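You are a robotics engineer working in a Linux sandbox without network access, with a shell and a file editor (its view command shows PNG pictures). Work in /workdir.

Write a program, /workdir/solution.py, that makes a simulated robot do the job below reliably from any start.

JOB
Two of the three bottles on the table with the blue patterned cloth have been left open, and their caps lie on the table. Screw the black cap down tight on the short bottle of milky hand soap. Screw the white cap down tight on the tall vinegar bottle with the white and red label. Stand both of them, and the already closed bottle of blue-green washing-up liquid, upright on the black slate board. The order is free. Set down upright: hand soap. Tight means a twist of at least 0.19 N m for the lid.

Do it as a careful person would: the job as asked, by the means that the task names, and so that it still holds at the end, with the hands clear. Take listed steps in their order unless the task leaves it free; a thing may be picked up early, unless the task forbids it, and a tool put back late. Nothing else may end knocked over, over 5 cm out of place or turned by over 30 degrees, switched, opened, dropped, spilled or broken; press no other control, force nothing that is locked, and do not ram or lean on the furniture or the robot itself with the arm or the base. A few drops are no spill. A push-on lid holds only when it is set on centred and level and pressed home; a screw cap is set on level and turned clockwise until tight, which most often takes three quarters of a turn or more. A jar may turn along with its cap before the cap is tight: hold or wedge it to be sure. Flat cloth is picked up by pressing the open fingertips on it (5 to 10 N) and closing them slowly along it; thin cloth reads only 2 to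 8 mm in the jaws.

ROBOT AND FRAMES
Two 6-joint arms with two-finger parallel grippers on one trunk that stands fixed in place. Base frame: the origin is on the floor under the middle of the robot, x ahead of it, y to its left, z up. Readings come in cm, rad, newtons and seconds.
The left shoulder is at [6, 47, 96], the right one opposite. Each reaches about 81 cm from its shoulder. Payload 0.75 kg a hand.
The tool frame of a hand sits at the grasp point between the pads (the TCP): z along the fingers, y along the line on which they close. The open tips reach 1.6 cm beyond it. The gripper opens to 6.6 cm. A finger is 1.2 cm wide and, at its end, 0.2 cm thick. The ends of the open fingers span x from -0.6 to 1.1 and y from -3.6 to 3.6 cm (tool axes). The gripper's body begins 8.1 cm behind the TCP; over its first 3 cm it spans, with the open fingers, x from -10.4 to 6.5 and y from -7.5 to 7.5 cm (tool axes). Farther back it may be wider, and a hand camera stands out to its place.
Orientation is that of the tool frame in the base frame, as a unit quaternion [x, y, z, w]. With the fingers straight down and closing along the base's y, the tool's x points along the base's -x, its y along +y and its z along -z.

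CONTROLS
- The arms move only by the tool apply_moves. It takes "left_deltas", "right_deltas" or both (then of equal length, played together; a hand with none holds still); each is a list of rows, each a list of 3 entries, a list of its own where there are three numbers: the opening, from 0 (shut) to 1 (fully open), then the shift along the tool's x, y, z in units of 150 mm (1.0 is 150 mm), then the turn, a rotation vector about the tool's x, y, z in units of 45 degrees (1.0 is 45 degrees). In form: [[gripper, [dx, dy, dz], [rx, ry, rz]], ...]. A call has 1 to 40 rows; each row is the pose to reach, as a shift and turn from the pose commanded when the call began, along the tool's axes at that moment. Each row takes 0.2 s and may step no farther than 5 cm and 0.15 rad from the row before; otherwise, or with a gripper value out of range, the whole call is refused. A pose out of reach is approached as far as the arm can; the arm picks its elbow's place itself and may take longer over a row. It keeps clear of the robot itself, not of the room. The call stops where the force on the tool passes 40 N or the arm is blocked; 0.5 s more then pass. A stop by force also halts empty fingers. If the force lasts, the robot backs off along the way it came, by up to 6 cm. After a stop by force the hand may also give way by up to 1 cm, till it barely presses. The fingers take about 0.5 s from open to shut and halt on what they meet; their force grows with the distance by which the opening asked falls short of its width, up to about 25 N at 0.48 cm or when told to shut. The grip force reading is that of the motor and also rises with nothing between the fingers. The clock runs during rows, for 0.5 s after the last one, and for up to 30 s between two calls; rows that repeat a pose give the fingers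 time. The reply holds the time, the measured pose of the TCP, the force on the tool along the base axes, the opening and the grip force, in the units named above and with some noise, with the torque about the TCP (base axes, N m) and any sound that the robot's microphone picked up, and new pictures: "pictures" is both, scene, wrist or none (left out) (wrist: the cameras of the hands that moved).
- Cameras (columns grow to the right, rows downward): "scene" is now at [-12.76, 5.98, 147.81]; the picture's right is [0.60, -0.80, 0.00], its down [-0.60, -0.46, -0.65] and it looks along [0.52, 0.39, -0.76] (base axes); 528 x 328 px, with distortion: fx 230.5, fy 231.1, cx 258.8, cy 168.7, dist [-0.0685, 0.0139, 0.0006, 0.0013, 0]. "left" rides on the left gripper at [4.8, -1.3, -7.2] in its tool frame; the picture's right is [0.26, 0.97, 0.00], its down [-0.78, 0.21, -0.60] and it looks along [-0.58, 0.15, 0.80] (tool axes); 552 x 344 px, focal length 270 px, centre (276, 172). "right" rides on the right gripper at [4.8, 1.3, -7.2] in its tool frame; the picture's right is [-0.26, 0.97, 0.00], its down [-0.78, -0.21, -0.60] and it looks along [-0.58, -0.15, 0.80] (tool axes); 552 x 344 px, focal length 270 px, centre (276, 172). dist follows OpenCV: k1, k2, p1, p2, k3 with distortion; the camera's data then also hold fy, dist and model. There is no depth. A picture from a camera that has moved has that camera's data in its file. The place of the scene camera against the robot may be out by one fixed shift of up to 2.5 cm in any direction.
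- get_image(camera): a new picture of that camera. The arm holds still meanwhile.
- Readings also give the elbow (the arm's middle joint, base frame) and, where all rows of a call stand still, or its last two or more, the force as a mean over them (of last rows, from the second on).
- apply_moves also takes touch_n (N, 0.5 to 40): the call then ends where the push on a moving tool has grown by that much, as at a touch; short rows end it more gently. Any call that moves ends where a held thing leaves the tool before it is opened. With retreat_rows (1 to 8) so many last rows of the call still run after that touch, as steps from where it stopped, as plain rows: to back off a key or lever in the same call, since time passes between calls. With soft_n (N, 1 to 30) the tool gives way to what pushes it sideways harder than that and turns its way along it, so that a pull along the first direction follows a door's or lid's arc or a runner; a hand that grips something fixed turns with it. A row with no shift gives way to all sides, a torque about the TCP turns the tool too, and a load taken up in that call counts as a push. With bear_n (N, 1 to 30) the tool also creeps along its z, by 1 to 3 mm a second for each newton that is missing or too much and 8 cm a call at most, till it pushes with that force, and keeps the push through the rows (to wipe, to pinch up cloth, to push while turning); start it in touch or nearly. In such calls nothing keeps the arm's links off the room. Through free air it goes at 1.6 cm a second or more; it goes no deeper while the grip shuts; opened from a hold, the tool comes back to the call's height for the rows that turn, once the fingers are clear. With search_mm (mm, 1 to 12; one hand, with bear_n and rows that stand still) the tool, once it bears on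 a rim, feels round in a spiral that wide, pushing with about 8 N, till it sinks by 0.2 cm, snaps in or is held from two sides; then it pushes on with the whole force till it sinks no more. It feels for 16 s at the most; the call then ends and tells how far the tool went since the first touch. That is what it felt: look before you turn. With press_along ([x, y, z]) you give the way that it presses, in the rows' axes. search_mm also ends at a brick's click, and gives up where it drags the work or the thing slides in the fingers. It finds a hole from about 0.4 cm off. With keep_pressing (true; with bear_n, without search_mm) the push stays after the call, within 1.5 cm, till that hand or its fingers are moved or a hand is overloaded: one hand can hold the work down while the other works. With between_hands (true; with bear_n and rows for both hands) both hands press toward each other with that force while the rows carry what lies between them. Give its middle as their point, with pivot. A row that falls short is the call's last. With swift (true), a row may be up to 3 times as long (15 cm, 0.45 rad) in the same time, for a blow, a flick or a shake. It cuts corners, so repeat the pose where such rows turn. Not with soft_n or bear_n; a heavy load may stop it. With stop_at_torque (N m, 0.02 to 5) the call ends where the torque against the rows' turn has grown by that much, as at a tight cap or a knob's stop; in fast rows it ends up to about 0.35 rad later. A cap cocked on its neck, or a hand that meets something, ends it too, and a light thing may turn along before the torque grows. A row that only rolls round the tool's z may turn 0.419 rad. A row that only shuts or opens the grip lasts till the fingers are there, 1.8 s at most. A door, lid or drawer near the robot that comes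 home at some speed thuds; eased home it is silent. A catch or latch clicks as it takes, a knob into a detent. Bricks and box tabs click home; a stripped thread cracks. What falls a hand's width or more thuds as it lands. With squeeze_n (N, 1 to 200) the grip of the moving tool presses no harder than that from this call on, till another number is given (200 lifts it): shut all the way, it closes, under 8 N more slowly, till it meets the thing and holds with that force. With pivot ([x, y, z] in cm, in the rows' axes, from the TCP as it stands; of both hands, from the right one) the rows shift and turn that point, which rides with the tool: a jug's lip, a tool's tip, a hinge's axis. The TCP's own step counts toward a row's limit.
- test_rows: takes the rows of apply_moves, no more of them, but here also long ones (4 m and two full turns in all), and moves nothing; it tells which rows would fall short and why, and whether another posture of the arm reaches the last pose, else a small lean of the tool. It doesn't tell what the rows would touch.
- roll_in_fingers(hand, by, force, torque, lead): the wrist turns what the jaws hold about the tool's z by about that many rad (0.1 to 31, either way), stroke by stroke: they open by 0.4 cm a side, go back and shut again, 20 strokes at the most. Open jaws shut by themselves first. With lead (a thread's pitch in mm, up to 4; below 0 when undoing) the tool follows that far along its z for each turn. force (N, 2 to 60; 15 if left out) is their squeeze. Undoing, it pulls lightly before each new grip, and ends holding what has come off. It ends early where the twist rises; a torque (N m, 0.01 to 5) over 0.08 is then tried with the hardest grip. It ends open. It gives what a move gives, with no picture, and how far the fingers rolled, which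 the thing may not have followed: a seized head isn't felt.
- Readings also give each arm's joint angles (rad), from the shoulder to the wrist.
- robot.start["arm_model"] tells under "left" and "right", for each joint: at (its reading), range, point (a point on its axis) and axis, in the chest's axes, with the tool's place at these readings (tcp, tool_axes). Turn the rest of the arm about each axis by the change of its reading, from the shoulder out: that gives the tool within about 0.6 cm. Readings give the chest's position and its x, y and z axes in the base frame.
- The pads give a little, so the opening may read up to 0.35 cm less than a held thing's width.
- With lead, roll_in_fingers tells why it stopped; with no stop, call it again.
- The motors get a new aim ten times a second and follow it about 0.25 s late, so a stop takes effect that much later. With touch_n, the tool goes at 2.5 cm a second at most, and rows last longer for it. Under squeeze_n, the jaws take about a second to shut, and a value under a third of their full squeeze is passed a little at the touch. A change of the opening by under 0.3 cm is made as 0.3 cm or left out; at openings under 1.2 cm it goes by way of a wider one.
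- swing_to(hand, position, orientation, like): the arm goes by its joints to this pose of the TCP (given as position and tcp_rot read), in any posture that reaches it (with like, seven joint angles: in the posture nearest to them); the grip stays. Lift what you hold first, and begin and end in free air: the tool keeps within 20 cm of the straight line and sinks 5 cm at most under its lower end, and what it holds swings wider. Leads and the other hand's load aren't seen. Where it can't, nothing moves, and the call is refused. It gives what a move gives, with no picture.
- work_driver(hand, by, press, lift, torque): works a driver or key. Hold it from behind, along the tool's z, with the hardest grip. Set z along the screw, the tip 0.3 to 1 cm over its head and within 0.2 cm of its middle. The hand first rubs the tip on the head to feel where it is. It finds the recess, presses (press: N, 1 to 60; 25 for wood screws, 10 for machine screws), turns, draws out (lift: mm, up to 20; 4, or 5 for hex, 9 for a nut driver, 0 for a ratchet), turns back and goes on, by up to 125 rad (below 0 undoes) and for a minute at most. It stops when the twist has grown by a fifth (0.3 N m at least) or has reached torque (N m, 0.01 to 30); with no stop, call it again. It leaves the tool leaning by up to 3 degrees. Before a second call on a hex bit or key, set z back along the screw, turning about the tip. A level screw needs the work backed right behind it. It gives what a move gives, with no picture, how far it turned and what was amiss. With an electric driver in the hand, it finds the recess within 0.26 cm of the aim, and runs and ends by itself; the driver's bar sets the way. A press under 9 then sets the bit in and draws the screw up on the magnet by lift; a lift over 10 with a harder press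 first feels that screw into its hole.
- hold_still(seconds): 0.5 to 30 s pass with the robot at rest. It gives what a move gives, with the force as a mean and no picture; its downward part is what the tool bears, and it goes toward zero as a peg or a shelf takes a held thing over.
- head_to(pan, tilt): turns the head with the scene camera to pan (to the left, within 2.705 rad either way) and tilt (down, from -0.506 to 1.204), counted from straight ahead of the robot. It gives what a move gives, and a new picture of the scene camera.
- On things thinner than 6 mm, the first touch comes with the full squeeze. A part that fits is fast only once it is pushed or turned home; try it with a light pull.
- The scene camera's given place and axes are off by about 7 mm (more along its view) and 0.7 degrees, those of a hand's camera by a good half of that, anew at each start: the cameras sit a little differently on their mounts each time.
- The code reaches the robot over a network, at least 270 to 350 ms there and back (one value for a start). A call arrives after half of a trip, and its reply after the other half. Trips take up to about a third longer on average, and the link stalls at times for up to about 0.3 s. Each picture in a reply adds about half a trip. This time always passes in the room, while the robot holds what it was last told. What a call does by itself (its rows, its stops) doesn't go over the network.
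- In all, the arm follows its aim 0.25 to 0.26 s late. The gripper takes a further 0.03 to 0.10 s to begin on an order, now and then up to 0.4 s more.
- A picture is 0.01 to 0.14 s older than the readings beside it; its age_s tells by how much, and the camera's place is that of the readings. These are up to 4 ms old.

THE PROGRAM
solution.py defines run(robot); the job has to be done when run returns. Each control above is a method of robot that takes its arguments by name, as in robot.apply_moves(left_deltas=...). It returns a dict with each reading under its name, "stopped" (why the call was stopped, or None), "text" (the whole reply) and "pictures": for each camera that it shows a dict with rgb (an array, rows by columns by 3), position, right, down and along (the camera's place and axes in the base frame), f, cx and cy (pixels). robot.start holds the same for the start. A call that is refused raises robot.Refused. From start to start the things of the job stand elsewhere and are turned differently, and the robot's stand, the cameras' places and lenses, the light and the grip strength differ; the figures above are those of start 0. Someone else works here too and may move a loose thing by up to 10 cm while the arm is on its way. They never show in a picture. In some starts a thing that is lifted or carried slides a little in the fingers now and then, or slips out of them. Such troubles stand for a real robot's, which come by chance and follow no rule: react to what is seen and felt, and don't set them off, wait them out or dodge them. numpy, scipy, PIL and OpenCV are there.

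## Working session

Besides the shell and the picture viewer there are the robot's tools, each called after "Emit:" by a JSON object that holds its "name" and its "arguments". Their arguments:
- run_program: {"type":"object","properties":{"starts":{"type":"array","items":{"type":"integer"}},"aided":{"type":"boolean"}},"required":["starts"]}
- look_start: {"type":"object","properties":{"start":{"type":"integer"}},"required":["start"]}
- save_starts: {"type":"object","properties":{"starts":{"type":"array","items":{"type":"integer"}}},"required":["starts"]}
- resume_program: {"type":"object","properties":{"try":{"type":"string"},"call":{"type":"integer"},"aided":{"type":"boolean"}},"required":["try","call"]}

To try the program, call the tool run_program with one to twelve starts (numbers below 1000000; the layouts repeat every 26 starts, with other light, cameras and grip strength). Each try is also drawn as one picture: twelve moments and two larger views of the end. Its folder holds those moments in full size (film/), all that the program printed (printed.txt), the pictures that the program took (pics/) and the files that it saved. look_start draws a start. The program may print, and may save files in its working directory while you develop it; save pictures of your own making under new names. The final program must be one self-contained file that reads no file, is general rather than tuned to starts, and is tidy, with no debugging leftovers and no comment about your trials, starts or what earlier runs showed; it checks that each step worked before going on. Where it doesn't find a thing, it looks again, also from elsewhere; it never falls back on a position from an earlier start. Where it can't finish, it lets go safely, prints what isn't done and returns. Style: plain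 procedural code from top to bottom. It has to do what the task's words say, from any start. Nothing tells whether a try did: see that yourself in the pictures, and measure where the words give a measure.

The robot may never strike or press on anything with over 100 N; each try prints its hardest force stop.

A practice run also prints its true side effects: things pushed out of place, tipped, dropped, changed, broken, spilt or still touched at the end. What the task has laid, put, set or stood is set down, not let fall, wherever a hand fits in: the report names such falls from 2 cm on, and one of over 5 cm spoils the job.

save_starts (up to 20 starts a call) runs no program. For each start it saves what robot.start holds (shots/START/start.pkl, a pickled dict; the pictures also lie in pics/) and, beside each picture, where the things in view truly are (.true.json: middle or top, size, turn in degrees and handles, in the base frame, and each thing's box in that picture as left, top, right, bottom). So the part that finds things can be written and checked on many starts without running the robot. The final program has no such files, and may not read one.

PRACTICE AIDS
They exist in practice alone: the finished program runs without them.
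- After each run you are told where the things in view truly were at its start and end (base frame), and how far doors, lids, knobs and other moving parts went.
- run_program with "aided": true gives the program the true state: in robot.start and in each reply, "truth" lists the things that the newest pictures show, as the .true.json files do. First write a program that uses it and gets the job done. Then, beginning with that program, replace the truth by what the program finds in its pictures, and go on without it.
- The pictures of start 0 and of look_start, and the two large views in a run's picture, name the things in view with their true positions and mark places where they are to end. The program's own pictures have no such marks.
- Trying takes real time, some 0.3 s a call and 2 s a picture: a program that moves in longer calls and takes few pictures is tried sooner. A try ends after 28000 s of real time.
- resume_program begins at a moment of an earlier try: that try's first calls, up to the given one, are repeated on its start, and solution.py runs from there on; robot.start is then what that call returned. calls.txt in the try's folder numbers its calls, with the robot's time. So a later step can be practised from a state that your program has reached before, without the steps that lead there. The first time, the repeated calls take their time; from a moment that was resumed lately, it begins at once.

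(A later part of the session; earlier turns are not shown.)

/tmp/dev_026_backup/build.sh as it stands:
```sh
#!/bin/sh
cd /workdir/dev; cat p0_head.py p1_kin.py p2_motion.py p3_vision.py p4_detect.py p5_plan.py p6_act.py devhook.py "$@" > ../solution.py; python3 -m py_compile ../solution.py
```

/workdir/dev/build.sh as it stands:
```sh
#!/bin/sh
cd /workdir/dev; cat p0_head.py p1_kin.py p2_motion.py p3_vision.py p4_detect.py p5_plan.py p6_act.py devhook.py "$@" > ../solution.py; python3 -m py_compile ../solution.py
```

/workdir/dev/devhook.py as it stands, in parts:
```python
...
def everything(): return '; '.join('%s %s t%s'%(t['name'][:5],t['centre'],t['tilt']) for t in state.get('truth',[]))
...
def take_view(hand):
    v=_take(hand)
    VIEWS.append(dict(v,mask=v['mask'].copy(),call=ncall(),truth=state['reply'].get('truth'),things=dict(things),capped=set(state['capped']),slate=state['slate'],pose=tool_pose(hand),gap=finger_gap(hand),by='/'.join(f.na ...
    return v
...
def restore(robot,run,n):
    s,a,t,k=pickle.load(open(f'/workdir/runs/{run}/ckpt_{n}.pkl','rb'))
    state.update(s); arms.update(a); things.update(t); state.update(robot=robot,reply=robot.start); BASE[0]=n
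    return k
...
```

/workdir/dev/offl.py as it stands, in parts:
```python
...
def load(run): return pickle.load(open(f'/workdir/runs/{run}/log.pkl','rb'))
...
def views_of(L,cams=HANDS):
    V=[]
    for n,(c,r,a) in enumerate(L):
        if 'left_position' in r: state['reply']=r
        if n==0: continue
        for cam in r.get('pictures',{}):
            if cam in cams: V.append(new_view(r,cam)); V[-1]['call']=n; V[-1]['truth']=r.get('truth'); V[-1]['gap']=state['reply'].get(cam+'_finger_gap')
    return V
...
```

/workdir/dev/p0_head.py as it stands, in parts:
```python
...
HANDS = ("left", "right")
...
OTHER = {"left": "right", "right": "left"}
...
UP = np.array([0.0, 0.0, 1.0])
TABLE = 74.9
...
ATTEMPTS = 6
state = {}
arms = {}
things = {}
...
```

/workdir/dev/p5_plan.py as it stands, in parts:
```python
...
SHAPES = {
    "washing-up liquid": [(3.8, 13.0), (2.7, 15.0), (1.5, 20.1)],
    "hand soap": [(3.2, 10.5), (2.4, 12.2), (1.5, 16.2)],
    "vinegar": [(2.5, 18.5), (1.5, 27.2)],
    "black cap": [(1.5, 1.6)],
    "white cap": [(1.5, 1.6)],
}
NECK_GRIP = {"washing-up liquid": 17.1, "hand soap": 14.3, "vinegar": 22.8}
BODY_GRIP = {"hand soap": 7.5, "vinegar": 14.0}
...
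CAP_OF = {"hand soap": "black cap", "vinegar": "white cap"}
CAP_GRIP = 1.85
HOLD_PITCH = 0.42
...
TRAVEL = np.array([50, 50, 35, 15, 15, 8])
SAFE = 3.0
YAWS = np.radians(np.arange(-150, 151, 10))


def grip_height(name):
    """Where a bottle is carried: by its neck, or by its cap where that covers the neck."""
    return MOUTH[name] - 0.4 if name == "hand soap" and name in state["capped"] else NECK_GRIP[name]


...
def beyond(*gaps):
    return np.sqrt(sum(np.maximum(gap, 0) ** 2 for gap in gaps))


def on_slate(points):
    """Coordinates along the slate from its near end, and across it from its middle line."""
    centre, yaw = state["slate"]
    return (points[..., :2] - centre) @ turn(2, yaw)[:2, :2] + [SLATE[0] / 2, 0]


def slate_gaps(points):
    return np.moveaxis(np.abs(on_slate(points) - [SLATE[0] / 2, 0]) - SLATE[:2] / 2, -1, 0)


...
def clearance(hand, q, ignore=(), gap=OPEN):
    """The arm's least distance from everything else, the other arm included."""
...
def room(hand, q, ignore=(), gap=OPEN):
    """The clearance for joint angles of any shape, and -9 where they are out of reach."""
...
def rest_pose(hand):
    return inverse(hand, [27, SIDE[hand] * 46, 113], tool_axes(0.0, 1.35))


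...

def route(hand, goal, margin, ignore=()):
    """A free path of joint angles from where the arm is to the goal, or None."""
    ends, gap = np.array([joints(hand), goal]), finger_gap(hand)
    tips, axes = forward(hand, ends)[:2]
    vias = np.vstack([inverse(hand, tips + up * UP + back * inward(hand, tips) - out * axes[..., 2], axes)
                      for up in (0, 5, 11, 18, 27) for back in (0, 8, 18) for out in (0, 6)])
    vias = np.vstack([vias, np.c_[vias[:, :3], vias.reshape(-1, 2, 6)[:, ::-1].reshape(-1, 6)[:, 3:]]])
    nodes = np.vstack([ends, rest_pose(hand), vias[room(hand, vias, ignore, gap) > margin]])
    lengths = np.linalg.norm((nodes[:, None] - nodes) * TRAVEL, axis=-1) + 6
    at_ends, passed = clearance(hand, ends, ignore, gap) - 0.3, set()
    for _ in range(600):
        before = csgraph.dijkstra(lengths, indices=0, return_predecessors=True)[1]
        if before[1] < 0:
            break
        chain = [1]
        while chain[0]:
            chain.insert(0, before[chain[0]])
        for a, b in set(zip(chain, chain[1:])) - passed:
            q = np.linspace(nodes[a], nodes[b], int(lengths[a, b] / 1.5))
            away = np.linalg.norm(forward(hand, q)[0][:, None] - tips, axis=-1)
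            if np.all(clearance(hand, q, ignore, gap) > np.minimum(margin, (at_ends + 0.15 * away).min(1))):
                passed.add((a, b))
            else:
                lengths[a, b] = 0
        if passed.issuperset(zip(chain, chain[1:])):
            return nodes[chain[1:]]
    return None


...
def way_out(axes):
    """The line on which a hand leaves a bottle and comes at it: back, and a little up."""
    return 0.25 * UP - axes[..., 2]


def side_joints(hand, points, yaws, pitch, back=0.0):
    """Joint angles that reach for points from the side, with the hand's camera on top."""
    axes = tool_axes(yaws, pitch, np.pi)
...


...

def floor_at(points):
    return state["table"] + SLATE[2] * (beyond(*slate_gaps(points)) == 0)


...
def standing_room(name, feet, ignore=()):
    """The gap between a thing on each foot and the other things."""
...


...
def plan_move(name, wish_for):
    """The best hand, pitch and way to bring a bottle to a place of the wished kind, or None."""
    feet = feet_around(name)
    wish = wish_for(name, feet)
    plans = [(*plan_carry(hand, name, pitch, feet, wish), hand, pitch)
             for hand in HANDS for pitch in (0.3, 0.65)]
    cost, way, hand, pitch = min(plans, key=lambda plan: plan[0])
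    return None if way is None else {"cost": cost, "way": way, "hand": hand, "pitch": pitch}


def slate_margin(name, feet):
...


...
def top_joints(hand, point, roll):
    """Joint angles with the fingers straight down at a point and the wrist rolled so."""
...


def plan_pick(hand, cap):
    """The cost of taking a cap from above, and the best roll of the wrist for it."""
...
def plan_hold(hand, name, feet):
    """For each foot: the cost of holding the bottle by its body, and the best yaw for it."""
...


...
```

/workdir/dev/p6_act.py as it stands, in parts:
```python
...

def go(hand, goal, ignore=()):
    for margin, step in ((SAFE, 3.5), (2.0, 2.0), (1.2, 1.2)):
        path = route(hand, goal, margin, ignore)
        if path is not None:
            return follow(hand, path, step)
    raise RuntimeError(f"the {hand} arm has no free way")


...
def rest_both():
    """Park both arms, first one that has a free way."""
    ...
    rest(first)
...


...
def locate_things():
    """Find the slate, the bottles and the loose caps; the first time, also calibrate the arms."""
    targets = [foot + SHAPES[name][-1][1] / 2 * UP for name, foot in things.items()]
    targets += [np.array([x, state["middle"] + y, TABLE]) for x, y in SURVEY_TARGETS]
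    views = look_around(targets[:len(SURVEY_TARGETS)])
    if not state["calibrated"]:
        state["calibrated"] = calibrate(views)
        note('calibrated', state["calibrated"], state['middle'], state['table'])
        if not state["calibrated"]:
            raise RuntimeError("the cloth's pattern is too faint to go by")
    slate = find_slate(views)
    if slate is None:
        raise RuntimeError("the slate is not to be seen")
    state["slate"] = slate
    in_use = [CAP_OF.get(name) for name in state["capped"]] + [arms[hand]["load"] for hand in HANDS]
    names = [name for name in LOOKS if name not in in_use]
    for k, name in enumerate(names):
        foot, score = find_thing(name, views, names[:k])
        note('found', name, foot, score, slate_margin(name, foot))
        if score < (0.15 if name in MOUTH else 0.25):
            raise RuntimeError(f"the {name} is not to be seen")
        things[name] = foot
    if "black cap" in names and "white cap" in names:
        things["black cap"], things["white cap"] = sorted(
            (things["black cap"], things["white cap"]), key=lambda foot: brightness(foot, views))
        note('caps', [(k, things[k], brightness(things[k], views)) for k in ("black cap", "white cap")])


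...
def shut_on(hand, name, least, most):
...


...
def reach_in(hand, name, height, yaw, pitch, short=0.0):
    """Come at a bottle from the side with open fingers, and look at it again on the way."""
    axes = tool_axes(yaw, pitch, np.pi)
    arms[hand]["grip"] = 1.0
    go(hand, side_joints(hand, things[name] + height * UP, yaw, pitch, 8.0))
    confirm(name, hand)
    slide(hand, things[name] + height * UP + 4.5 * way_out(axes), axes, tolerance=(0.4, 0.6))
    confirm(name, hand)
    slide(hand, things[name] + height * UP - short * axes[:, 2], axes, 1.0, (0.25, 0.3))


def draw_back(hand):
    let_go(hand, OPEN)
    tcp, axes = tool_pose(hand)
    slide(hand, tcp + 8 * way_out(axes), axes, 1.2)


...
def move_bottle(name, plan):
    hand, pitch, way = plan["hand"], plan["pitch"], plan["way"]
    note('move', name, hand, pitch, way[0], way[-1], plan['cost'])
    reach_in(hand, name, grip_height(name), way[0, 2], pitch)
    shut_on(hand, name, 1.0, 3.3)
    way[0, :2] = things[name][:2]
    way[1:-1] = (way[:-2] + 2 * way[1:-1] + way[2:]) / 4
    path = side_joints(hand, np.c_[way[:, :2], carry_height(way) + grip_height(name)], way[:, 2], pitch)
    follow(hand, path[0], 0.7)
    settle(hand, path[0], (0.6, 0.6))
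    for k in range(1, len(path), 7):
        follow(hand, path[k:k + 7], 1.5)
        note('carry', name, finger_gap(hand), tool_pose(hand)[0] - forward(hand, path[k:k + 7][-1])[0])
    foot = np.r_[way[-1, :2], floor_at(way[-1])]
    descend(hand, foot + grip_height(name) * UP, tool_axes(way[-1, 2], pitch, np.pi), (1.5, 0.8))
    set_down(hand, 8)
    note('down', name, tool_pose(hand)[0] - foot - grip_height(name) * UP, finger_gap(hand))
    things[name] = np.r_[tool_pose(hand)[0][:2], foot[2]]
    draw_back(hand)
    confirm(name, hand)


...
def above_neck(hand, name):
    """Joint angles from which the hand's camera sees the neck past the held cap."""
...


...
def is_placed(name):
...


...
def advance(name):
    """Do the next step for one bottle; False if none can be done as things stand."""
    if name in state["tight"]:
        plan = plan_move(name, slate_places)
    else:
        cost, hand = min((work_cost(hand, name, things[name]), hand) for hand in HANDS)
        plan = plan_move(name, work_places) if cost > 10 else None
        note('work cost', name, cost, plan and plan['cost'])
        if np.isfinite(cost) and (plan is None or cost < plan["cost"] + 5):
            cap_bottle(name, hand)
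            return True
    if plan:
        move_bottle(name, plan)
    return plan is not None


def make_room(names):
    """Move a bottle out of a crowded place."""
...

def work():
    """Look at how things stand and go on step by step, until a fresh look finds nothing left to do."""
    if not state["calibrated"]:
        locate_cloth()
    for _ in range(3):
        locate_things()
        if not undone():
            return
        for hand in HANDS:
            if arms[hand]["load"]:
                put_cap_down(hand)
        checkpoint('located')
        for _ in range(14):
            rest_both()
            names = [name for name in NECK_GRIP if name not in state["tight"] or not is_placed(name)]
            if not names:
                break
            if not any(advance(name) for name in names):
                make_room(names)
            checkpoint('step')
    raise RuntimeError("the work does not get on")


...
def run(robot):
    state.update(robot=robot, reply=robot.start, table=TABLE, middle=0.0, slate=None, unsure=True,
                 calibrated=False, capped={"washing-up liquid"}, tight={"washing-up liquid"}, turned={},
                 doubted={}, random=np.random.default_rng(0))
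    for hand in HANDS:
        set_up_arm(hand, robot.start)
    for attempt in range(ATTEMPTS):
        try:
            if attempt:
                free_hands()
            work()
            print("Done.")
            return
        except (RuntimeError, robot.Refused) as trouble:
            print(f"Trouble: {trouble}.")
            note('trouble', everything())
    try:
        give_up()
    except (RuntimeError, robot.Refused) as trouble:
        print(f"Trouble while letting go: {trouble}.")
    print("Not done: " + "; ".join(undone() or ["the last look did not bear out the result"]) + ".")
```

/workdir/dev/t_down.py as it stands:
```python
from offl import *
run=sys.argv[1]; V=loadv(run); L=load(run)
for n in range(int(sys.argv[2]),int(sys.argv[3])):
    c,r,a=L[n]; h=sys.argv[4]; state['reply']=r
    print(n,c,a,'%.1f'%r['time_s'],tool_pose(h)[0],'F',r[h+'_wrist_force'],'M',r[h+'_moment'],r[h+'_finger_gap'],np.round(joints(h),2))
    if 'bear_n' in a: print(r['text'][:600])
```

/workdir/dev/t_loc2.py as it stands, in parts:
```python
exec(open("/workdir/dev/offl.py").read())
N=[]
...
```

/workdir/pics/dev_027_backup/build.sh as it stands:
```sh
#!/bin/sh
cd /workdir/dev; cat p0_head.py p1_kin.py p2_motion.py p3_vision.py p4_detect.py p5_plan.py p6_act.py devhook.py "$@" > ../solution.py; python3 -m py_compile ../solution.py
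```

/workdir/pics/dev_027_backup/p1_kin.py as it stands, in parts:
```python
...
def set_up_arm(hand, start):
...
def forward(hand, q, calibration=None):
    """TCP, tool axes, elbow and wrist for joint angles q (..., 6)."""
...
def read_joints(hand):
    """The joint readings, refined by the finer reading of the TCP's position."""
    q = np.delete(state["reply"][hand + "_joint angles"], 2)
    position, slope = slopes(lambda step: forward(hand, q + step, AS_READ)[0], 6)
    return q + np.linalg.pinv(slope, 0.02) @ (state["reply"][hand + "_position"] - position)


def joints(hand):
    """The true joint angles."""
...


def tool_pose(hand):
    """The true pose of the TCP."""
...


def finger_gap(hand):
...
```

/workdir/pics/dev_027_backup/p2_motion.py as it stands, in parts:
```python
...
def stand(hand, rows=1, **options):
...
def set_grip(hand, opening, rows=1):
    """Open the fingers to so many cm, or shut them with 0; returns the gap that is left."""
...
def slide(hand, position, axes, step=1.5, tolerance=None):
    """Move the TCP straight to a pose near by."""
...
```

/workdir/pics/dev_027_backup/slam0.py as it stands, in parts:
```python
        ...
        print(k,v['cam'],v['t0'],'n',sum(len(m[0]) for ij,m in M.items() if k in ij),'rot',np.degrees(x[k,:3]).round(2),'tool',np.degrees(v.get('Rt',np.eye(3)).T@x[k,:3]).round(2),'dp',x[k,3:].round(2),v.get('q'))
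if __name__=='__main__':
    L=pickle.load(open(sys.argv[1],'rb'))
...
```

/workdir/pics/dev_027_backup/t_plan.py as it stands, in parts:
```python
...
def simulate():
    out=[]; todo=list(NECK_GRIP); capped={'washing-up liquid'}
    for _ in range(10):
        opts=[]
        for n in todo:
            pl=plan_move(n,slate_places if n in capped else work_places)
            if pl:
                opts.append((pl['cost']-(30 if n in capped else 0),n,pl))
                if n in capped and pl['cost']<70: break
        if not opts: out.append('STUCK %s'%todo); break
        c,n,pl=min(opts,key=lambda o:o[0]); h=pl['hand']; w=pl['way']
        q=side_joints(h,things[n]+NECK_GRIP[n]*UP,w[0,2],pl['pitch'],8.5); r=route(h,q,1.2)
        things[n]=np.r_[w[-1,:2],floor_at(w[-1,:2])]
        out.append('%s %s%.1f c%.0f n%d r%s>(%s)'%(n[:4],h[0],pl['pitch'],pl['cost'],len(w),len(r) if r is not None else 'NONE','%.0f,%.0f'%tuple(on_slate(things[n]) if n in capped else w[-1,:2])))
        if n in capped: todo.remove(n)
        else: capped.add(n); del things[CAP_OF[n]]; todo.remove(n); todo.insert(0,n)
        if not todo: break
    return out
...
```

```bash
cd /workdir/dev; python3 t_down.py 028_start36 32 50 left | cut -c1-220 | grep -E "^[0-9]"; cat > x_down.py <<'EOF'


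def main(robot):
    restore(robot,'028_start36',31); BASE[0]=36
    h='left'; arms[h]['grip']=1.0
    def show(label):
        stand(h,pictures='both'); r=state['reply']
        print(label,tool_pose(h)[0],finger_gap(h),r[h+'_wrist_force'],[(t['name'][:4],t['centre'],t['tilt'],t['yaw']) for t in r.get('truth',[]) if t['name'].startswith('wash') or (t['name']=='lid' and t['centre'][2]>80)])
    show('start')
    set_grip(h,0,3); show('shut')
    p,ax=tool_pose(h); slide(h,p+2.2*UP,ax,0.7); show('lifted')
EOF
./build.sh x_down.py
```

```text
32 apply_moves {} 124.9 [26.84 16.   96.19] F [0.6, -3.2, 4.8] M [-0.18, -0.2, 0.21] 6.61 [ 1.25 -0.13  2.64 -2.32  0.76 -0.48]
33 apply_moves {'pictures': 'wrist'} 125.9 [26.8  16.01 96.14] F [1.5, -1.9, 5.1] M [-0.23, -0.2, 0.26] 6.61 [ 1.25 -0.13  2.64 -2.32  0.76 -0.48]
34 apply_moves {} 128.4 [28.92 14.1  94.34] F [-5.8, 10.7, 5.5] M [0.18, 0.28, -0.03] 6.61 [ 1.19  0.01  2.57 -2.46  0.8  -0.37]
35 apply_moves {'pictures': 'wrist'} 129.4 [28.96 14.06 94.34] F [-5.3, 9.9, 5.1] M [0.19, 0.24, -0.01] 6.61 [ 1.19  0.02  2.57 -2.47  0.8  -0.37]
36 apply_moves {} 132.5 [32.33 11.   92.07] F [-5.5, 9.3, 6.9] M [0.26, 0.38, -0.02] 6.61 [ 1.12  0.2   2.43 -2.58  0.82 -0.28]
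37 apply_moves {} 134.3 [32.44 11.03 91.95] F [-2.5, 4.8, 2.2] M [-0.03, -0.05, 0.07] 1.29 [ 1.11  0.21  2.43 -2.59  0.82 -0.27]
38 apply_moves {} 136.1 [32.21 11.11 93.7 ] F [-1.6, 1.7, -17.6] M [-0.27, -0.39, 0.06] 1.26 [ 1.11  0.13  2.43 -2.54  0.74 -0.35]
39 apply_moves {} 137.3 [32.5  11.03 94.3 ] F [0.2, -0.9, -15.7] M [0.23, 0.27, -0.19] 1.26 [ 1.11  0.12  2.42 -2.53  0.74 -0.35]
40 apply_moves {} 139.9 [42.77 12.52 96.36] F [-11.1, 10.3, -0.5] M [-0.17, -0.38, 0.22] 1.26 [ 0.89  0.19  2.2  -2.5   0.61 -0.43]
41 apply_moves {} 142.4 [53.48 10.91 96.02] F [-10.8, 14.4, -0.8] M [-0.04, 0.16, -0.36] 1.18 [ 0.85  0.48  1.72 -1.89  0.67 -0.94]
42 apply_moves {} 144.8 [63.77 10.98 96.01] F [-16.6, 13.3, -0.1] M [0.08, -0.31, 0.3] 1.18 [ 0.7   0.7   1.33 -1.78  0.51 -1.17]
43 apply_moves {} 146.9 [69.99 10.99 96.2 ] F [-21.0, 13.8, 1.8] M [0.15, -0.18, 0.35] 1.18 [ 0.63  0.88  0.97 -1.47  0.43 -1.55]
44 apply_moves {} 148.3 [70.04 10.93 95.29] F [-11.6, 9.6, 0.8] M [-0.05, -0.08, -0.35] 1.18 [ 0.63  0.89  0.97 -1.48  0.43 -1.52]
45 apply_moves {} 149.5 [70.04 10.93 95.29] F [4.3, -2.4, 1.2] M [-0.11, 0.02, -0.2] 1.18 [ 0.63  0.89  0.98 -1.53  0.43 -1.47]
46 apply_moves {'bear_n': 3, 'press_along': [-0.9573447497437064, -0.009387601184478112, 0.28879560779582786]} 151.9 [70.04 10.86 93.78] F [3.3, -2.5, 4.8] M [-0.09, 0.22, -0.1] 1.18 [ 0.63  0.92  0.99 -1.65  0.43 -1.35]
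47 apply_moves {} 153.3 [70.04 10.86 93.74] F [-0.5, -0.9, 4.3] M [0.03, -0.08, 0.11] 6.58 [ 0.63  0.92  1.   -1.66  0.43 -1.35]
48 apply_moves {} 155.9 [62.61 12.43 97.23] F [17.2, -12.2, -5.2] M [-0.1, 0.29, -0.3] 6.58 [ 0.69  0.62  1.43 -1.85  0.52 -1.1 ]
49 apply_moves {'pictures': 'wrist'} 156.9 [62.58 12.43 97.26] F [16.6, -12.0, -5.6] M [-0.1, 0.26, -0.29] 6.58 [ 0.69  0.62  1.43 -1.85  0.52 -1.1 ]
```

Emit:
{"name": "resume_program", "arguments": {"try": "028_start36", "call": 36, "aided": true}}

```text
start 36: the program ran to its end; ended at 140 s after 5 calls; force stops 0; side effects: dish soap/cap is still touched; picture: runs/030_start36/film.png
truly, at the start (base frame, cm): washing-up liquid bottle middle [32.0, 11.3, 84.8], turned -26.0 degrees; slate board middle [64.7, 9.2, 75.8], turned 179.0 degrees; hand soap bottle middle [42.0, 24.0, 82.8], turned 0.0 degrees; vinegar cleaner bottle middle [36.2, 2.7, 88.3], turned 67.0 degrees; lid middle [32.0, 11.3, 94.2], turned -26.0 degrees; lid middle [32.0, 27.0, 75.7], turned 0.0 degrees
truly, at the end (base frame, cm): washing-up liquid bottle middle [31.9, 11.4, 85.2], turned -25.0 degrees; slate board middle [64.7, 9.2, 75.8], turned 179.0 degrees; hand soap bottle middle [42.0, 24.0, 82.8], turned 0.0 degrees; vinegar cleaner bottle middle [36.2, 2.7, 88.3], turned 67.0 degrees; lid middle [31.9, 11.2, 94.7], turned -25.0 degrees; lid middle [32.0, -7.0, 75.7], turned 0.0 degrees
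start [32.4  10.99 92.09] 6.61 [-3.2, 6.6, 3.2] [('wash', [32.0, 11.3, 84.8], 0, -26.0), ('lid', [32.0, 11.3, 94.2], 0, -26.0)]
shut [32.43 10.94 92.11] 2.41 [-4.6, 7.0, 1.1] [('wash', [32.0, 11.2, 84.8], 0, -26.0), ('lid', [32.0, 11.2, 94.3], 0, -25.0)]
lifted [32.29 10.97 92.46] 2.41 [-0.2, -1.4, -17.8] [('wash', [31.9, 11.4, 85.2], 2, -25.0), ('lid', [31.9, 11.2, 94.7], 2, -25.0)]
real 10 [(2, 5), (3, 5)]
```

```bash
cd /workdir/dev; cat > x_down.py <<'EOF'


def main(robot):
    restore(robot,'028_start36',31); BASE[0]=37
    h='left'; arms[h]['grip']=0.0
    def show(label):
        r=state['reply']; take_view(h)
        for r in (r,state['reply']): print(label,tool_pose(h)[0],finger_gap(h),r[h+'_wrist_force'],[(t['name'][:4],t['centre'],t['tilt'],t['yaw']) for t in r.get('truth',[]) if t['name'].startswith('wash') or (t['name']=='lid' and t['centre'][2]>80)])
    show('start')
    p,ax=tool_pose(h); slide(h,p+3.2*UP,ax,0.7); show('lifted')
EOF
./build.sh x_down.py
```

```text
(no output)
```

Emit:
{"name": "resume_program", "arguments": {"try": "028_start36", "call": 37, "aided": true}}

```text
start 36: the program ran to its end; ended at 139 s after 3 calls; force stops 0; side effects: dish soap is still touched; dish soap/cap is still touched; picture: runs/031_start36/film.png
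truly, at the start (base frame, cm): washing-up liquid bottle middle [32.0, 11.3, 84.8], turned -26.0 degrees; slate board middle [64.7, 9.2, 75.8], turned 179.0 degrees; hand soap bottle middle [42.0, 24.0, 82.8], turned 0.0 degrees; vinegar cleaner bottle middle [36.2, 2.7, 88.3], turned 67.0 degrees; lid middle [32.0, 11.3, 94.2], turned -26.0 degrees; lid middle [32.0, 27.0, 75.7], turned 0.0 degrees
truly, at the end (base frame, cm): washing-up liquid bottle middle [31.0, 11.8, 86.5], turned -36.0 degrees; slate board middle [64.7, 9.2, 75.8], turned 179.0 degrees; hand soap bottle middle [42.0, 24.0, 82.8], turned 0.0 degrees; vinegar cleaner bottle middle [36.2, 2.7, 88.3], turned 67.0 degrees; lid middle [32.2, 10.9, 95.9], turned -36.0 degrees; lid middle [32.0, -7.0, 75.7], turned 0.0 degrees
start [32.44 11.01 91.93] 1.29 [-3.2, 5.1, 2.5] [('wash', [31.2, 11.6, 85.1], 7, -35.0), ('lid', [32.3, 11.0, 94.4], 7, -35.0)]
start [32.44 11.01 91.93] 1.29 [-2.4, 4.6, 1.0] [('wash', [31.3, 11.6, 85.1], 7, -35.0), ('lid', [32.3, 11.0, 94.4], 7, -35.0)]
lifted [32.29 10.98 93.39] 1.26 [-0.8, 0.8, -18.3] [('wash', [31.0, 11.8, 86.5], 9, -36.0), ('lid', [32.2, 11.0, 95.8], 9, -36.0)]
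lifted [32.29 10.98 93.39] 1.26 [-0.8, 0.9, -17.6] [('wash', [31.0, 11.8, 86.5], 9, -36.0), ('lid', [32.2, 11.0, 95.9], 9, -36.0)]
real 7 [(1, 3), (2, 3)]
```

```bash
cd /workdir/dev; python3 - <<'EOF'
def sub(path,old,new):
    s=open(path).read(); assert s.count(old)==1,(path,old,s.count(old)); open(path,'w').write(s.replace(old,new))
sub('p5_plan.py','NECK_GRIP = {"washing-up liquid": 17.1,','NECK_GRIP = {"washing-up liquid": 18.3,')
sub('p6_act.py','shut_on(hand, name, 1.0, 3.3)','shut_on(hand, name, 1.7, 3.3)')
EOF
cat > t_plan2.py <<'EOF'
exec(open("/workdir/dev/offl.py").read())
def note(*a): pass
def put(h,q):
    p,R=forward(h,q)[:2]; state['reply']=dict(state['reply']); state['reply'][h+'_position']=p; state['reply'][h+'_joint angles']=np.insert(q,2,0)
def layout(s,rng):
    T={}
    for f in glob.glob(f'/workdir/shots/{s}/pics/*.true.json'):
        for t in json.load(open(f))['things']:
            n=t['name'].split()[0]
            T[n+('%d'%t['centre'][1] if n=='lid' else '')]=t
    st=pickle.load(open(f'/workdir/shots/{s}/start.pkl','rb'))
    state.clear(); things.clear(); state.update(reply=st,table=TABLE,unsure=False,random=np.random.default_rng(0),capped={'washing-up liquid'},tight={'washing-up liquid'})
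    for h in HANDS: set_up_arm(h,st)
    g=rng.normal(0,0.4,2)
    f=lambda t:np.r_[t['centre'][:2]+g+rng.normal(0,0.1,2),TABLE]
    things.update({'hand soap':f(T['hand']),'vinegar':f(T['vinegar']),'washing-up liquid':f(T['washing-up'])})
    x,y=things['hand soap'][:2]; y0=y-14
    things['black cap']=np.array([x-10,y0+17,TABLE]); things['white cap']=np.array([x-10,y0-17,TABLE])
    if s==25: y0=-15; things['black cap']=np.array([37,2.,TABLE]); things['white cap']=np.array([37,-32.,TABLE])
    state['middle']=y0+rng.normal(0,1); yaw=np.radians((T['slate']['yaw']+90)%180-90+rng.normal(0,1))
    state['slate']=(np.array(T['slate']['centre'][:2])+g+rng.normal(0,0.3,2)+[0.2,0.4],yaw)
    for h in HANDS: put(h,rest_pose(h))
def go(hand,goal,ignore=()):
    for margin in (SAFE,2.0,1.2):
        if route(hand,goal,margin,ignore) is not None: return put(hand,goal)
    raise RuntimeError('no way '+hand)
def move_bottle(name,plan):
    h,w=plan['hand'],plan['way']; go(h,side_joints(h,things[name]+grip_height(name)*UP,w[0,2],plan['pitch'],8.0))
    put(h,side_joints(h,np.r_[w[-1,:2],floor_at(w[-1])+grip_height(name)],w[-1,2],plan['pitch'],8.0))
    things[name]=np.r_[w[-1,:2]+rng.normal(0,0.2,2),floor_at(w[-1])]
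    OUT.append('%s%s c%.0f>%s'%(name[0],h[0],plan['cost'],'(%.0f,%.0f m%.1f)'%(*on_slate(things[name]),slate_margin(name,things[name])) if is_placed(name) else '%.0f,%.0f'%tuple(w[-1,:2])))
def cap_bottle(name,hand):
    cap=CAP_OF[name]; go(hand,top_joints(hand,things[cap]+(CAP_GRIP+6)*UP,plan_pick(hand,cap)[1])); del things[cap]
    go(hand,above_neck(hand,name)); o=OTHER[hand]
    go(o,side_joints(o,things[name]+BODY_GRIP[name]*UP,plan_hold(o,name,things[name])[1],HOLD_PITCH,8.0))
    state['capped'].add(name); state['tight'].add(name); OUT.append('CAP'+name[0])
def simulate():
    for _ in range(14):
        rest_both()
        names = [name for name in NECK_GRIP if name not in state["tight"] or not is_placed(name)]
        if not names: return 'ok'
        if not any(advance(name) for name in names): OUT.append('ROOM'); make_room(names)
    return 'ENDLESS'
if __name__=='__main__':
  for s in eval(sys.argv[1]):
    for seed in range(int(sys.argv[2])):
        rng=np.random.default_rng(seed+100*s); layout(s,rng); OUT=[]; t=time.time()
        if sys.argv[3:]:
            for _ in range(100):
                n=rng.choice(list(things)+['slate']); a=rng.uniform(0,2*np.pi); d=rng.uniform(4,10)*np.array([np.cos(a),np.sin(a),0])
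                if n=='slate':
                    old=state['slate']; state['slate']=(old[0]+d[:2],old[1])
                    if all(beyond(*slate_gaps(f))>SHAPES[k][0][0]+1 for k,f in things.items()): break
                    state['slate']=old
                elif standing_room(n,things[n]+d)>1.5 and (things[n]+d)[0]>24 and beyond(*slate_gaps(things[n]+d))>SHAPES[n][0][0]+1: things[n]=things[n]+d; break
            OUT.append('[%s %s]'%(n,d[:2]))
        try: r=simulate()
        except RuntimeError as e: r='FAIL %s'%e
        print(s,seed,'%.0fs'%(time.time()-t),r,' '.join(OUT),flush=True)
EOF
(OMP_NUM_THREADS=1 timeout 570 python3 t_plan2.py 'range(0,26,2)' 1 > /tmp/c0.txt 2>&1 & OMP_NUM_THREADS=1 timeout 570 python3 t_plan2.py 'range(1,26,2)' 1 > /tmp/c1.txt 2>&1; wait); cat /tmp/c0.txt /tmp/c1.txt | sort -n
```

```text
0 0 19s ok wl c58>(23,1 m1.4) hl c11>27,10 CAPh hl c26>(13,0 m3.0) vl c5>35,14 CAPv vl c11>(4,-1 m1.9)
1 0 19s ok wr c70>(22,-1 m1.2) hl c16>42,10 CAPh hr c33>(13,0 m2.8) CAPv vr c14>(4,-0 m1.4)
2 0 22s ok wl c89>(20,1 m2.1) hl c7>26,15 CAPh hl c50>(12,0 m2.9) vr c11>35,-16 CAPv vl c21>(5,-2 m2.2)
3 0 23s ok wl c43>(23,1 m1.9) hl c38>40,12 CAPh hl c14>(13,1 m2.7) vr c11>36,-15 CAPv vl c13>(5,-1 m2.1)
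4 0 31s ok wl c33>(25,1 m2.0) hl c17>37,14 CAPh hl c8>(15,0 m2.8) vl c13>35,-14 CAPv vl c7>(5,-1 m2.8)
5 0 20s ok wr c105>(20,-0 m2.6) CAPh hl c68>(12,2 m1.1) vl c6>24,-7 CAPv vr c13>(4,-2 m1.6)
6 0 22s ok wr c51>(23,-1 m1.5) hl c7>40,13 CAPh hr c17>(14,-0 m3.1) vr c5>33,-14 CAPv vr c8>(5,0 m2.1)
7 0 9s FAIL no way right wr c110>(21,-2 m1.2)
8 0 25s ok wl c37>(23,1 m2.0) hl c30>42,13 CAPh hl c14>(14,-1 m2.5) vl c9>31,11 CAPv vl c8>(5,-0 m2.4)
9 0 25s ok wl c42>(23,-1 m2.0) hl c33>39,17 CAPh hl c14>(14,1 m2.5) vr c11>36,-15 CAPv vr c10>(5,0 m2.0)
10 0 27s ok wl c93>(21,2 m0.9) vl c12>23,-8 hl c5>38,12 CAPh hl c33>(13,-2 m1.8) CAPv vl c17>(4,1 m1.7)
11 0 26s ok wl c84>(21,1 m1.7) hl c22>38,14 CAPh hl c41>(12,-0 m3.1) vl c6>23,-6 CAPv vl c19>(5,2 m2.0)
12 0 28s ok wr c61>(22,-0 m2.5) hl c17>42,10 CAPh hr c36>(13,1 m2.6) vr c2>32,-14 CAPv vr c12>(5,-1 m2.3)
13 0 23s ok wl c32>(24,1 m2.1) hl c13>37,14 CAPh hl c11>(14,-1 m2.4) vr c11>35,-16 CAPv vr c9>(5,-0 m2.4)
14 0 24s ok wr c56>(23,-0 m2.7) hl c5>38,12 CAPh hr c22>(14,-0 m3.1) vr c7>26,-17 CAPv vr c12>(6,-0 m3.3)
15 0 22s ok wl c62>(22,0 m2.4) hl c9>40,13 CAPh hl c24>(13,0 m2.9) vr c6>35,-15 CAPv vl c12>(4,-0 m1.8)
16 0 25s ok wl c38>(24,0 m2.3) vr c15>35,-15 hl c9>33,10 CAPh hl c12>(15,0 m3.1) CAPv vr c9>(5,-1 m2.5)
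17 0 27s ok wl c104>(20,1 m1.7) hl c16>42,13 CAPh hl c49>(12,1 m2.3) vl c5>23,-7 CAPv vr c15>(5,-1 m2.4)
18 0 20s ok wl c165>(18,2 m0.5) hl c7>40,12 CAPh hl c84>(11,-2 m1.5) vl c7>23,-7 CAPv vr c19>(4,3 m1.4)
19 0 23s ok wl c56>(22,2 m0.8) hl c6>38,13 CAPh hl c21>(14,-1 m1.8) vr c10>38,-14 CAPv vr c6>(5,-1 m2.3)
20 0 23s ok wr c240>(17,-0 m2.3) hl c10>41,13 CAPh hr c129>(10,3 m0.6) vr c5>34,-13 CAPv vr c20>(5,-2 m2.1)
21 0 26s ok wl c56>(22,1 m1.3) vl c10>23,-6 hl c5>39,11 CAPh hl c19>(14,-0 m2.9) CAPv vl c13>(5,1 m2.4)
22 0 26s ok wl c54>(22,1 m1.9) vr c11>35,-15 hl c8>39,12 CAPh hl c23>(14,-1 m2.4) CAPv vl c11>(5,0 m2.5)
23 0 21s ok wl c69>(22,1 m1.4) hl c7>38,15 CAPh hl c30>(12,-1 m2.8) vr c10>35,-15 CAPv vr c15>(4,-2 m1.6)
24 0 26s ok wl c35>(24,-0 m2.2) hl c22>37,8 CAPh hl c10>(14,-1 m2.6) vr c14>36,-15 CAPv vr c8>(5,-1 m2.7)
25 0 27s ok wr c69>(22,-0 m2.7) hr c22>40,12 CAPh hr c43>(13,1 m2.5) vr c5>35,-14 CAPv vr c15>(4,-1 m1.2)
```

```bash
cd /workdir/dev; cat > /tmp/dbg.py <<'EOF'
__name__='x'
exec(open('/workdir/dev/t_plan2.py').read())
import traceback
s=7;seed=0
rng=np.random.default_rng(seed+100*s); layout(s,rng); OUT=[]
print(things,state['slate'])
try: print(simulate())
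except RuntimeError: traceback.print_exc()
print(OUT,things)
for h in HANDS: print(h,joints(h),tool_pose(h)[0],clearance(h,joints(h)[None]),rest_pose(h))
name='hand soap'; c,y=plan_hold('right',name,things[name]); print(c,y)
q=side_joints('right',things[name]+BODY_GRIP[name]*UP,y,HOLD_PITCH,8.0); print(q,forward('right',q)[0],clearance('right',q[None]))
EOF
python3 /tmp/dbg.py 2>&1 | tail -30
```

```text
Traceback (most recent call last):
  File "/tmp/dbg.py", line 7, in <module>
    try: print(simulate())
               ~~~~~~~~^^
  File "<string>", line 42, in simulate
  File "<string>", line 42, in <genexpr>
  File "parts", line 1373, in advance
  File "<string>", line 35, in cap_bottle
  File "<string>", line 26, in go
RuntimeError: no way right
{'hand soap': array([42.06, 14.08, 74.9 ]), 'vinegar': array([32.23, -7.05, 74.9 ]), 'washing-up liquid': array([28.08,  2.59, 74.9 ]), 'black cap': array([32.06, 17.08, 74.9 ]), 'white cap': array([ 32.06, -16.92,  74.9 ])} (array([61.15, -2.75]), np.float64(-0.1727683573885949))
['wr c110>(21,-2 m1.2)'] {'hand soap': array([42.06, 14.08, 74.9 ]), 'vinegar': array([32.23, -7.05, 74.9 ]), 'washing-up liquid': array([65.41, -5.02, 76.7 ]), 'white cap': array([ 32.06, -16.92,  74.9 ])}
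left [ 0.73  0.43  1.31 -0.    1.4   2.8 ] [41.35 15.41 95.75] [3.42] [ 0.06 -0.6   1.89 -0.01  1.64  0.06]
right [ 0.06 -0.6   1.89 -0.01  1.64  0.06] [ 27. -46. 113.] [13.95] [ 0.06 -0.6   1.89 -0.01  1.64  0.06]
20.027241296103497 0.6981317007977318
[ 1.22  0.72  1.53 -1.95  0.51 -0.91] [36.46  9.39 87.66] [1.85]
```

```bash
cd /workdir/dev; python3 - <<'EOF'
def sub(path,old,new):
    s=open(path).read(); assert s.count(old)==1,(path,old,s.count(old)); open(path,'w').write(s.replace(old,new))
sub('p5_plan.py','''def floor_at(points):''','''def can_come_at(hand, name, height, yaw, pitch):
    goal = side_joints(hand, things[name] + height * UP, yaw, pitch, STAND_OFF)
    return route(hand, goal, MARGINS[-1]) is not None


def floor_at(points):''')
sub('p5_plan.py','''SAFE = 3.0
''','''SAFE = 3.0
MARGINS = (SAFE, 2.0, 1.2)
STAND_OFF = 8.0
''')
sub('p5_plan.py','''    cost, way, hand, pitch = min(plans, key=lambda plan: plan[0])
    return None if way is None else {"cost": cost, "way": way, "hand": hand, "pitch": pitch}
''','''    for cost, way, hand, pitch in sorted(plans, key=lambda plan: plan[0]):
        if way is not None and can_come_at(hand, name, grip_height(name), way[0, 2], pitch):
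            return {"cost": cost, "way": way, "hand": hand, "pitch": pitch}
    return None
''')
sub('p6_act.py','''def go(hand, goal, ignore=()):
    for margin, step in ((SAFE, 3.5), (2.0, 2.0), (1.2, 1.2)):
        path = route(hand, goal, margin, ignore)
''','''def go(hand, goal):
    """Move on a free way, the slower the narrower that is."""
    for margin, step in zip(MARGINS, (3.5, 2.0, 1.2)):
        path = route(hand, goal, margin)
''')
sub('p5_plan.py','def route(hand, goal, margin, ignore=()):','def route(hand, goal, margin):')
sub('p5_plan.py','vias[room(hand, vias, ignore, gap) > margin]','vias[room(hand, vias, gap=gap) > margin]')
sub('p5_plan.py','clearance(hand, ends, ignore, gap)','clearance(hand, ends, gap=gap)')
sub('p5_plan.py','if np.all(clearance(hand, q, ignore, gap) >','if np.all(clearance(hand, q, gap=gap) >')
sub('p6_act.py','yaw, pitch, 8.0))','yaw, pitch, STAND_OFF))')
sub('p6_act.py','slide(hand, tcp + 8 * way_out(axes), axes, 1.2)','slide(hand, tcp + STAND_OFF * way_out(axes), axes, 1.2)')
sub('p6_act.py','''        plan = plan_move(name, work_places) if cost > 10 else None
''','''        yaw = plan_hold(OTHER[hand], name, things[name])[1]
        if np.isfinite(cost) and not can_come_at(OTHER[hand], name, BODY_GRIP[name], yaw, HOLD_PITCH):
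            return False
        plan = plan_move(name, work_places) if cost > 10 else None
''')
sub('p6_act.py','def work():','def work(order):')
sub('p6_act.py','names = [name for name in NECK_GRIP if name not in state["tight"] or not is_placed(name)]','names = [name for name in order if name not in state["tight"] or not is_placed(name)]')
sub('p6_act.py','''            work()
''','''            work(order)
''')
sub('p6_act.py','''    for attempt in range(ATTEMPTS):
''','''    order = ["washing-up liquid", "hand soap", "vinegar"]
    for attempt in range(ATTEMPTS):
''')
sub('p6_act.py','''            note('trouble', everything())
''','''            note('trouble', everything())
            if attempt % 2:
                order.reverse()
''')
s=open('t_plan2.py').read().replace('route(hand,goal,margin,ignore)','route(hand,goal,margin)'); open('t_plan2.py','w').write(s)
EOF
grep -n "go(.*,.*,.*\[" p6_act.py | head; (OMP_NUM_THREADS=1 timeout 570 python3 t_plan2.py '[7,18,20,10]' 5 > /tmp/c0.txt 2>&1 & OMP_NUM_THREADS=1 timeout 570 python3 t_plan2.py 'range(20)' 1 moved > /tmp/c1.txt 2>&1; wait); cat /tmp/c0.txt /tmp/c1.txt
```

```text
157:    go(hand, side_joints(hand, things[name] + height * UP, yaw, pitch, STAND_OFF))
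202:    go(hand, top_joints(hand, things[cap] + (CAP_GRIP + 6) * UP, roll))
7 0 9s FAIL no way right wr c110>(21,-2 m1.2)
7 1 21s ok wr c108>(21,-1 m1.9) CAPh hl c40>(12,1 m2.7) vl c4>24,-7 CAPv vr c15>(4,-2 m1.9)
7 2 20s ok wr c105>(22,-1 m1.5) CAPh hl c29>(12,1 m2.3) vl c3>24,-8 CAPv vr c13>(4,-2 m1.5)
7 3 9s FAIL no way right wr c96>(22,-0 m2.5)
7 4 20s ok wr c102>(22,-1 m2.0) CAPh hl c31>(13,1 m2.6) vl c4>25,-7 CAPv vr c11>(4,-2 m1.8)
18 0 22s ok wl c165>(18,2 m0.5) hl c7>40,12 CAPh hl c84>(11,-2 m1.5) vl c7>23,-7 CAPv vr c19>(4,3 m1.4)
18 1 21s ok wl c181>(18,1 m1.2) hl c7>40,12 CAPh hl c102>(10,-2 m1.3) vl c8>23,-6 CAPv vl c24>(4,2 m1.0)
18 2 21s ok wl c152>(19,2 m0.7) hl c6>40,12 CAPh hl c79>(11,-1 m2.4) vl c7>24,-7 CAPv vl c25>(4,3 m0.8)
18 3 47s FAIL no bottle can be reached wl c239>(17,0 m2.4) hl c6>40,12 CAPh hl c150>(8,0 m3.1) vl c9>24,-6 CAPv ROOM vl c3>28,0 ROOM
18 4 22s ok wl c183>(18,1 m2.1) hl c5>41,12 CAPh hl c107>(10,-1 m2.4) vl c8>24,-6 CAPv vl c34>(3,2 m0.9)
20 0 22s ok wr c240>(17,-0 m2.3) hl c10>41,13 CAPh hr c129>(10,3 m0.6) vr c5>34,-13 CAPv vr c20>(5,-2 m2.1)
20 1 39s ok wr c197>(18,-0 m2.4) hl c7>41,12 CAPh hr c103>(10,0 m2.9) vr c5>32,-14 CAPv ROOM vl c5>32,-1 vr c40>(4,-2 m1.6)
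20 2 21s ok wr c159>(19,-1 m1.3) hl c7>41,12 CAPh hr c65>(12,1 m1.9) vr c5>32,-14 CAPv vr c13>(5,-1 m2.4)
20 3 22s ok wr c170>(19,-2 m1.0) hl c8>40,13 CAPh hr c71>(12,2 m1.1) vr c5>33,-14 CAPv vr c11>(5,-2 m2.3)
20 4 21s ok wr c207>(18,-2 m0.7) hl c9>41,13 CAPh hr c94>(10,2 m1.1) vr c5>33,-13 CAPv vr c23>(4,-2 m1.4)
10 0 26s ok wl c93>(21,2 m0.9) vl c12>23,-8 hl c5>38,12 CAPh hl c33>(13,-2 m1.8) CAPv vl c17>(4,1 m1.7)
10 1 25s ok wl c76>(21,1 m1.7) hl c61>23,0 CAPh hl c48>(13,1 m2.8) vl c10>23,-8 CAPv vl c15>(4,-0 m1.7)
10 2 26s ok wl c73>(21,1 m1.5) vl c10>23,-7 hl c5>39,11 CAPh hl c34>(14,-1 m2.3) CAPv vl c14>(4,0 m1.8)
10 3 26s ok wl c75>(21,1 m2.0) vr c12>34,-17 hl c8>38,12 CAPh hl c37>(13,-1 m2.6) CAPv vl c20>(4,0 m1.4)
10 4 25s ok wl c114>(20,1 m2.2) vl c11>23,-8 hl c5>38,12 CAPh hl c60>(12,-0 m3.1) CAPv vl c24>(4,2 m1.8)
0 0 22s ok [washing-up liquid [8.19 1.75]] wl c52>(22,2 m1.1) hl c11>27,10 CAPh hl c29>(13,-1 m2.3) vl c5>35,14 CAPv vl c10>(5,1 m2.6)
1 0 21s ok [vinegar [-6.64 -3.7 ]] wr c68>(22,-2 m0.7) hl c22>42,9 CAPh hr c24>(13,0 m3.0) CAPv vr c14>(4,-1 m1.9)
2 0 22s ok [hand soap [3.66 3.17]] wl c88>(20,1 m2.0) hl c8>28,17 CAPh hl c55>(11,-1 m2.5) vr c11>35,-16 CAPv vl c28>(4,3 m0.9)
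3 0 25s ok [slate [ 5.51 -2.74]] wl c281>(16,1 m1.3) hl c23>43,12 CAPh hl c171>(9,-2 m1.2) vr c11>36,-15 CAPv vl c41>(4,3 m1.3)
4 0 33s ok [hand soap [4.54 0.6 ]] wl c33>(25,1 m1.8) hl c16>34,11 CAPh hl c9>(15,1 m2.6) vl c13>35,-14 CAPv vl c8>(5,-1 m2.6)
5 0 21s ok [washing-up liquid [4.78 4.54]] wr c155>(19,-0 m2.5) CAPh hl c92>(10,2 m0.9) vl c6>24,-7 CAPv vr c22>(4,-2 m1.0)
6 0 21s ok [hand soap [6.08 1.27]] wr c51>(24,-1 m1.4) hl c8>40,13 CAPh hr c16>(14,0 m3.1) vr c5>33,-14 CAPv vr c7>(5,0 m2.4)
7 0 9s FAIL no way right [washing-up liquid [7.2  4.14]] wr c105>(20,-1 m2.0)
8 0 21s ok [vinegar [-4.12  0.78]] wl c37>(23,1 m1.9) hl c11>40,11 CAPh hl c15>(13,1 m2.8) vl c9>31,12 CAPv vl c10>(5,-1 m2.8)
9 0 26s ok [hand soap [4.49 7.63]] wl c39>(23,1 m1.4) hl c52>36,19 CAPh hl c17>(13,-1 m2.3) vr c11>36,-15 CAPv vr c9>(5,-0 m2.4)
10 0 27s ok [white cap [ 7.98 -0.81]] wl c93>(21,2 m0.8) vl c5>26,-8 hl c8>38,14 CAPh hl c38>(13,-1 m2.2) CAPv vl c15>(4,1 m1.2)
11 0 21s ok [white cap [5.75 0.3 ]] wl c84>(21,1 m2.0) hl c22>38,14 CAPh hl c41>(12,-0 m3.2) CAPv vl c14>(4,-1 m2.0)
12 0 27s ok [slate [-0.01 -8.58]] wr c25>(25,-1 m1.9) hl c17>42,10 CAPh hr c15>(14,1 m2.4) vr c2>32,-14 CAPv vr c8>(5,0 m2.2)
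13 0 22s ok [hand soap [-2.49  8.15]] wl c31>(24,1 m2.1) hl c13>37,15 CAPh hl c13>(15,-0 m3.1) vr c11>35,-16 CAPv vr c8>(5,-0 m2.4)
14 0 22s ok [slate [ 6.91 -6.86]] wr c150>(19,-2 m0.6) hl c5>38,12 CAPh hr c74>(11,2 m1.6) vr c7>26,-17 CAPv vr c20>(4,-2 m1.5)
15 0 21s ok [washing-up liquid [-4.15 -1.26]] wl c68>(22,2 m1.0) hl c9>40,13 CAPh hl c21>(13,-1 m2.5) vr c6>35,-15 CAPv vl c12>(4,-0 m1.8)
16 0 58s FAIL no bottle can be reached [slate [ 7.86 -1.73]] wl c334>(15,0 m2.3) hl c42>42,10 CAPh hl c226>(7,-1 m2.8) vr c15>35,-15 CAPv ROOM vr c5>36,-0 ROOM
17 0 21s ok [white cap [-1.87 -5.49]] wl c104>(20,1 m1.7) hl c16>42,13 CAPh hl c54>(12,2 m1.7) CAPv vl c14>(5,-1 m2.2)
18 0 21s ok [washing-up liquid [-6.92  0.42]] wr c150>(20,-2 m0.6) hl c7>40,12 CAPh hl c48>(12,1 m2.1) vl c7>23,-7 CAPv vr c16>(5,-2 m1.8)
19 0 21s ok [slate [ 0.61 -7.58]] wr c83>(21,0 m2.4) hl c5>41,13 CAPh hl c54>(12,1 m1.9) vr c10>24,-6 CAPv vr c13>(4,-2 m1.6)
```

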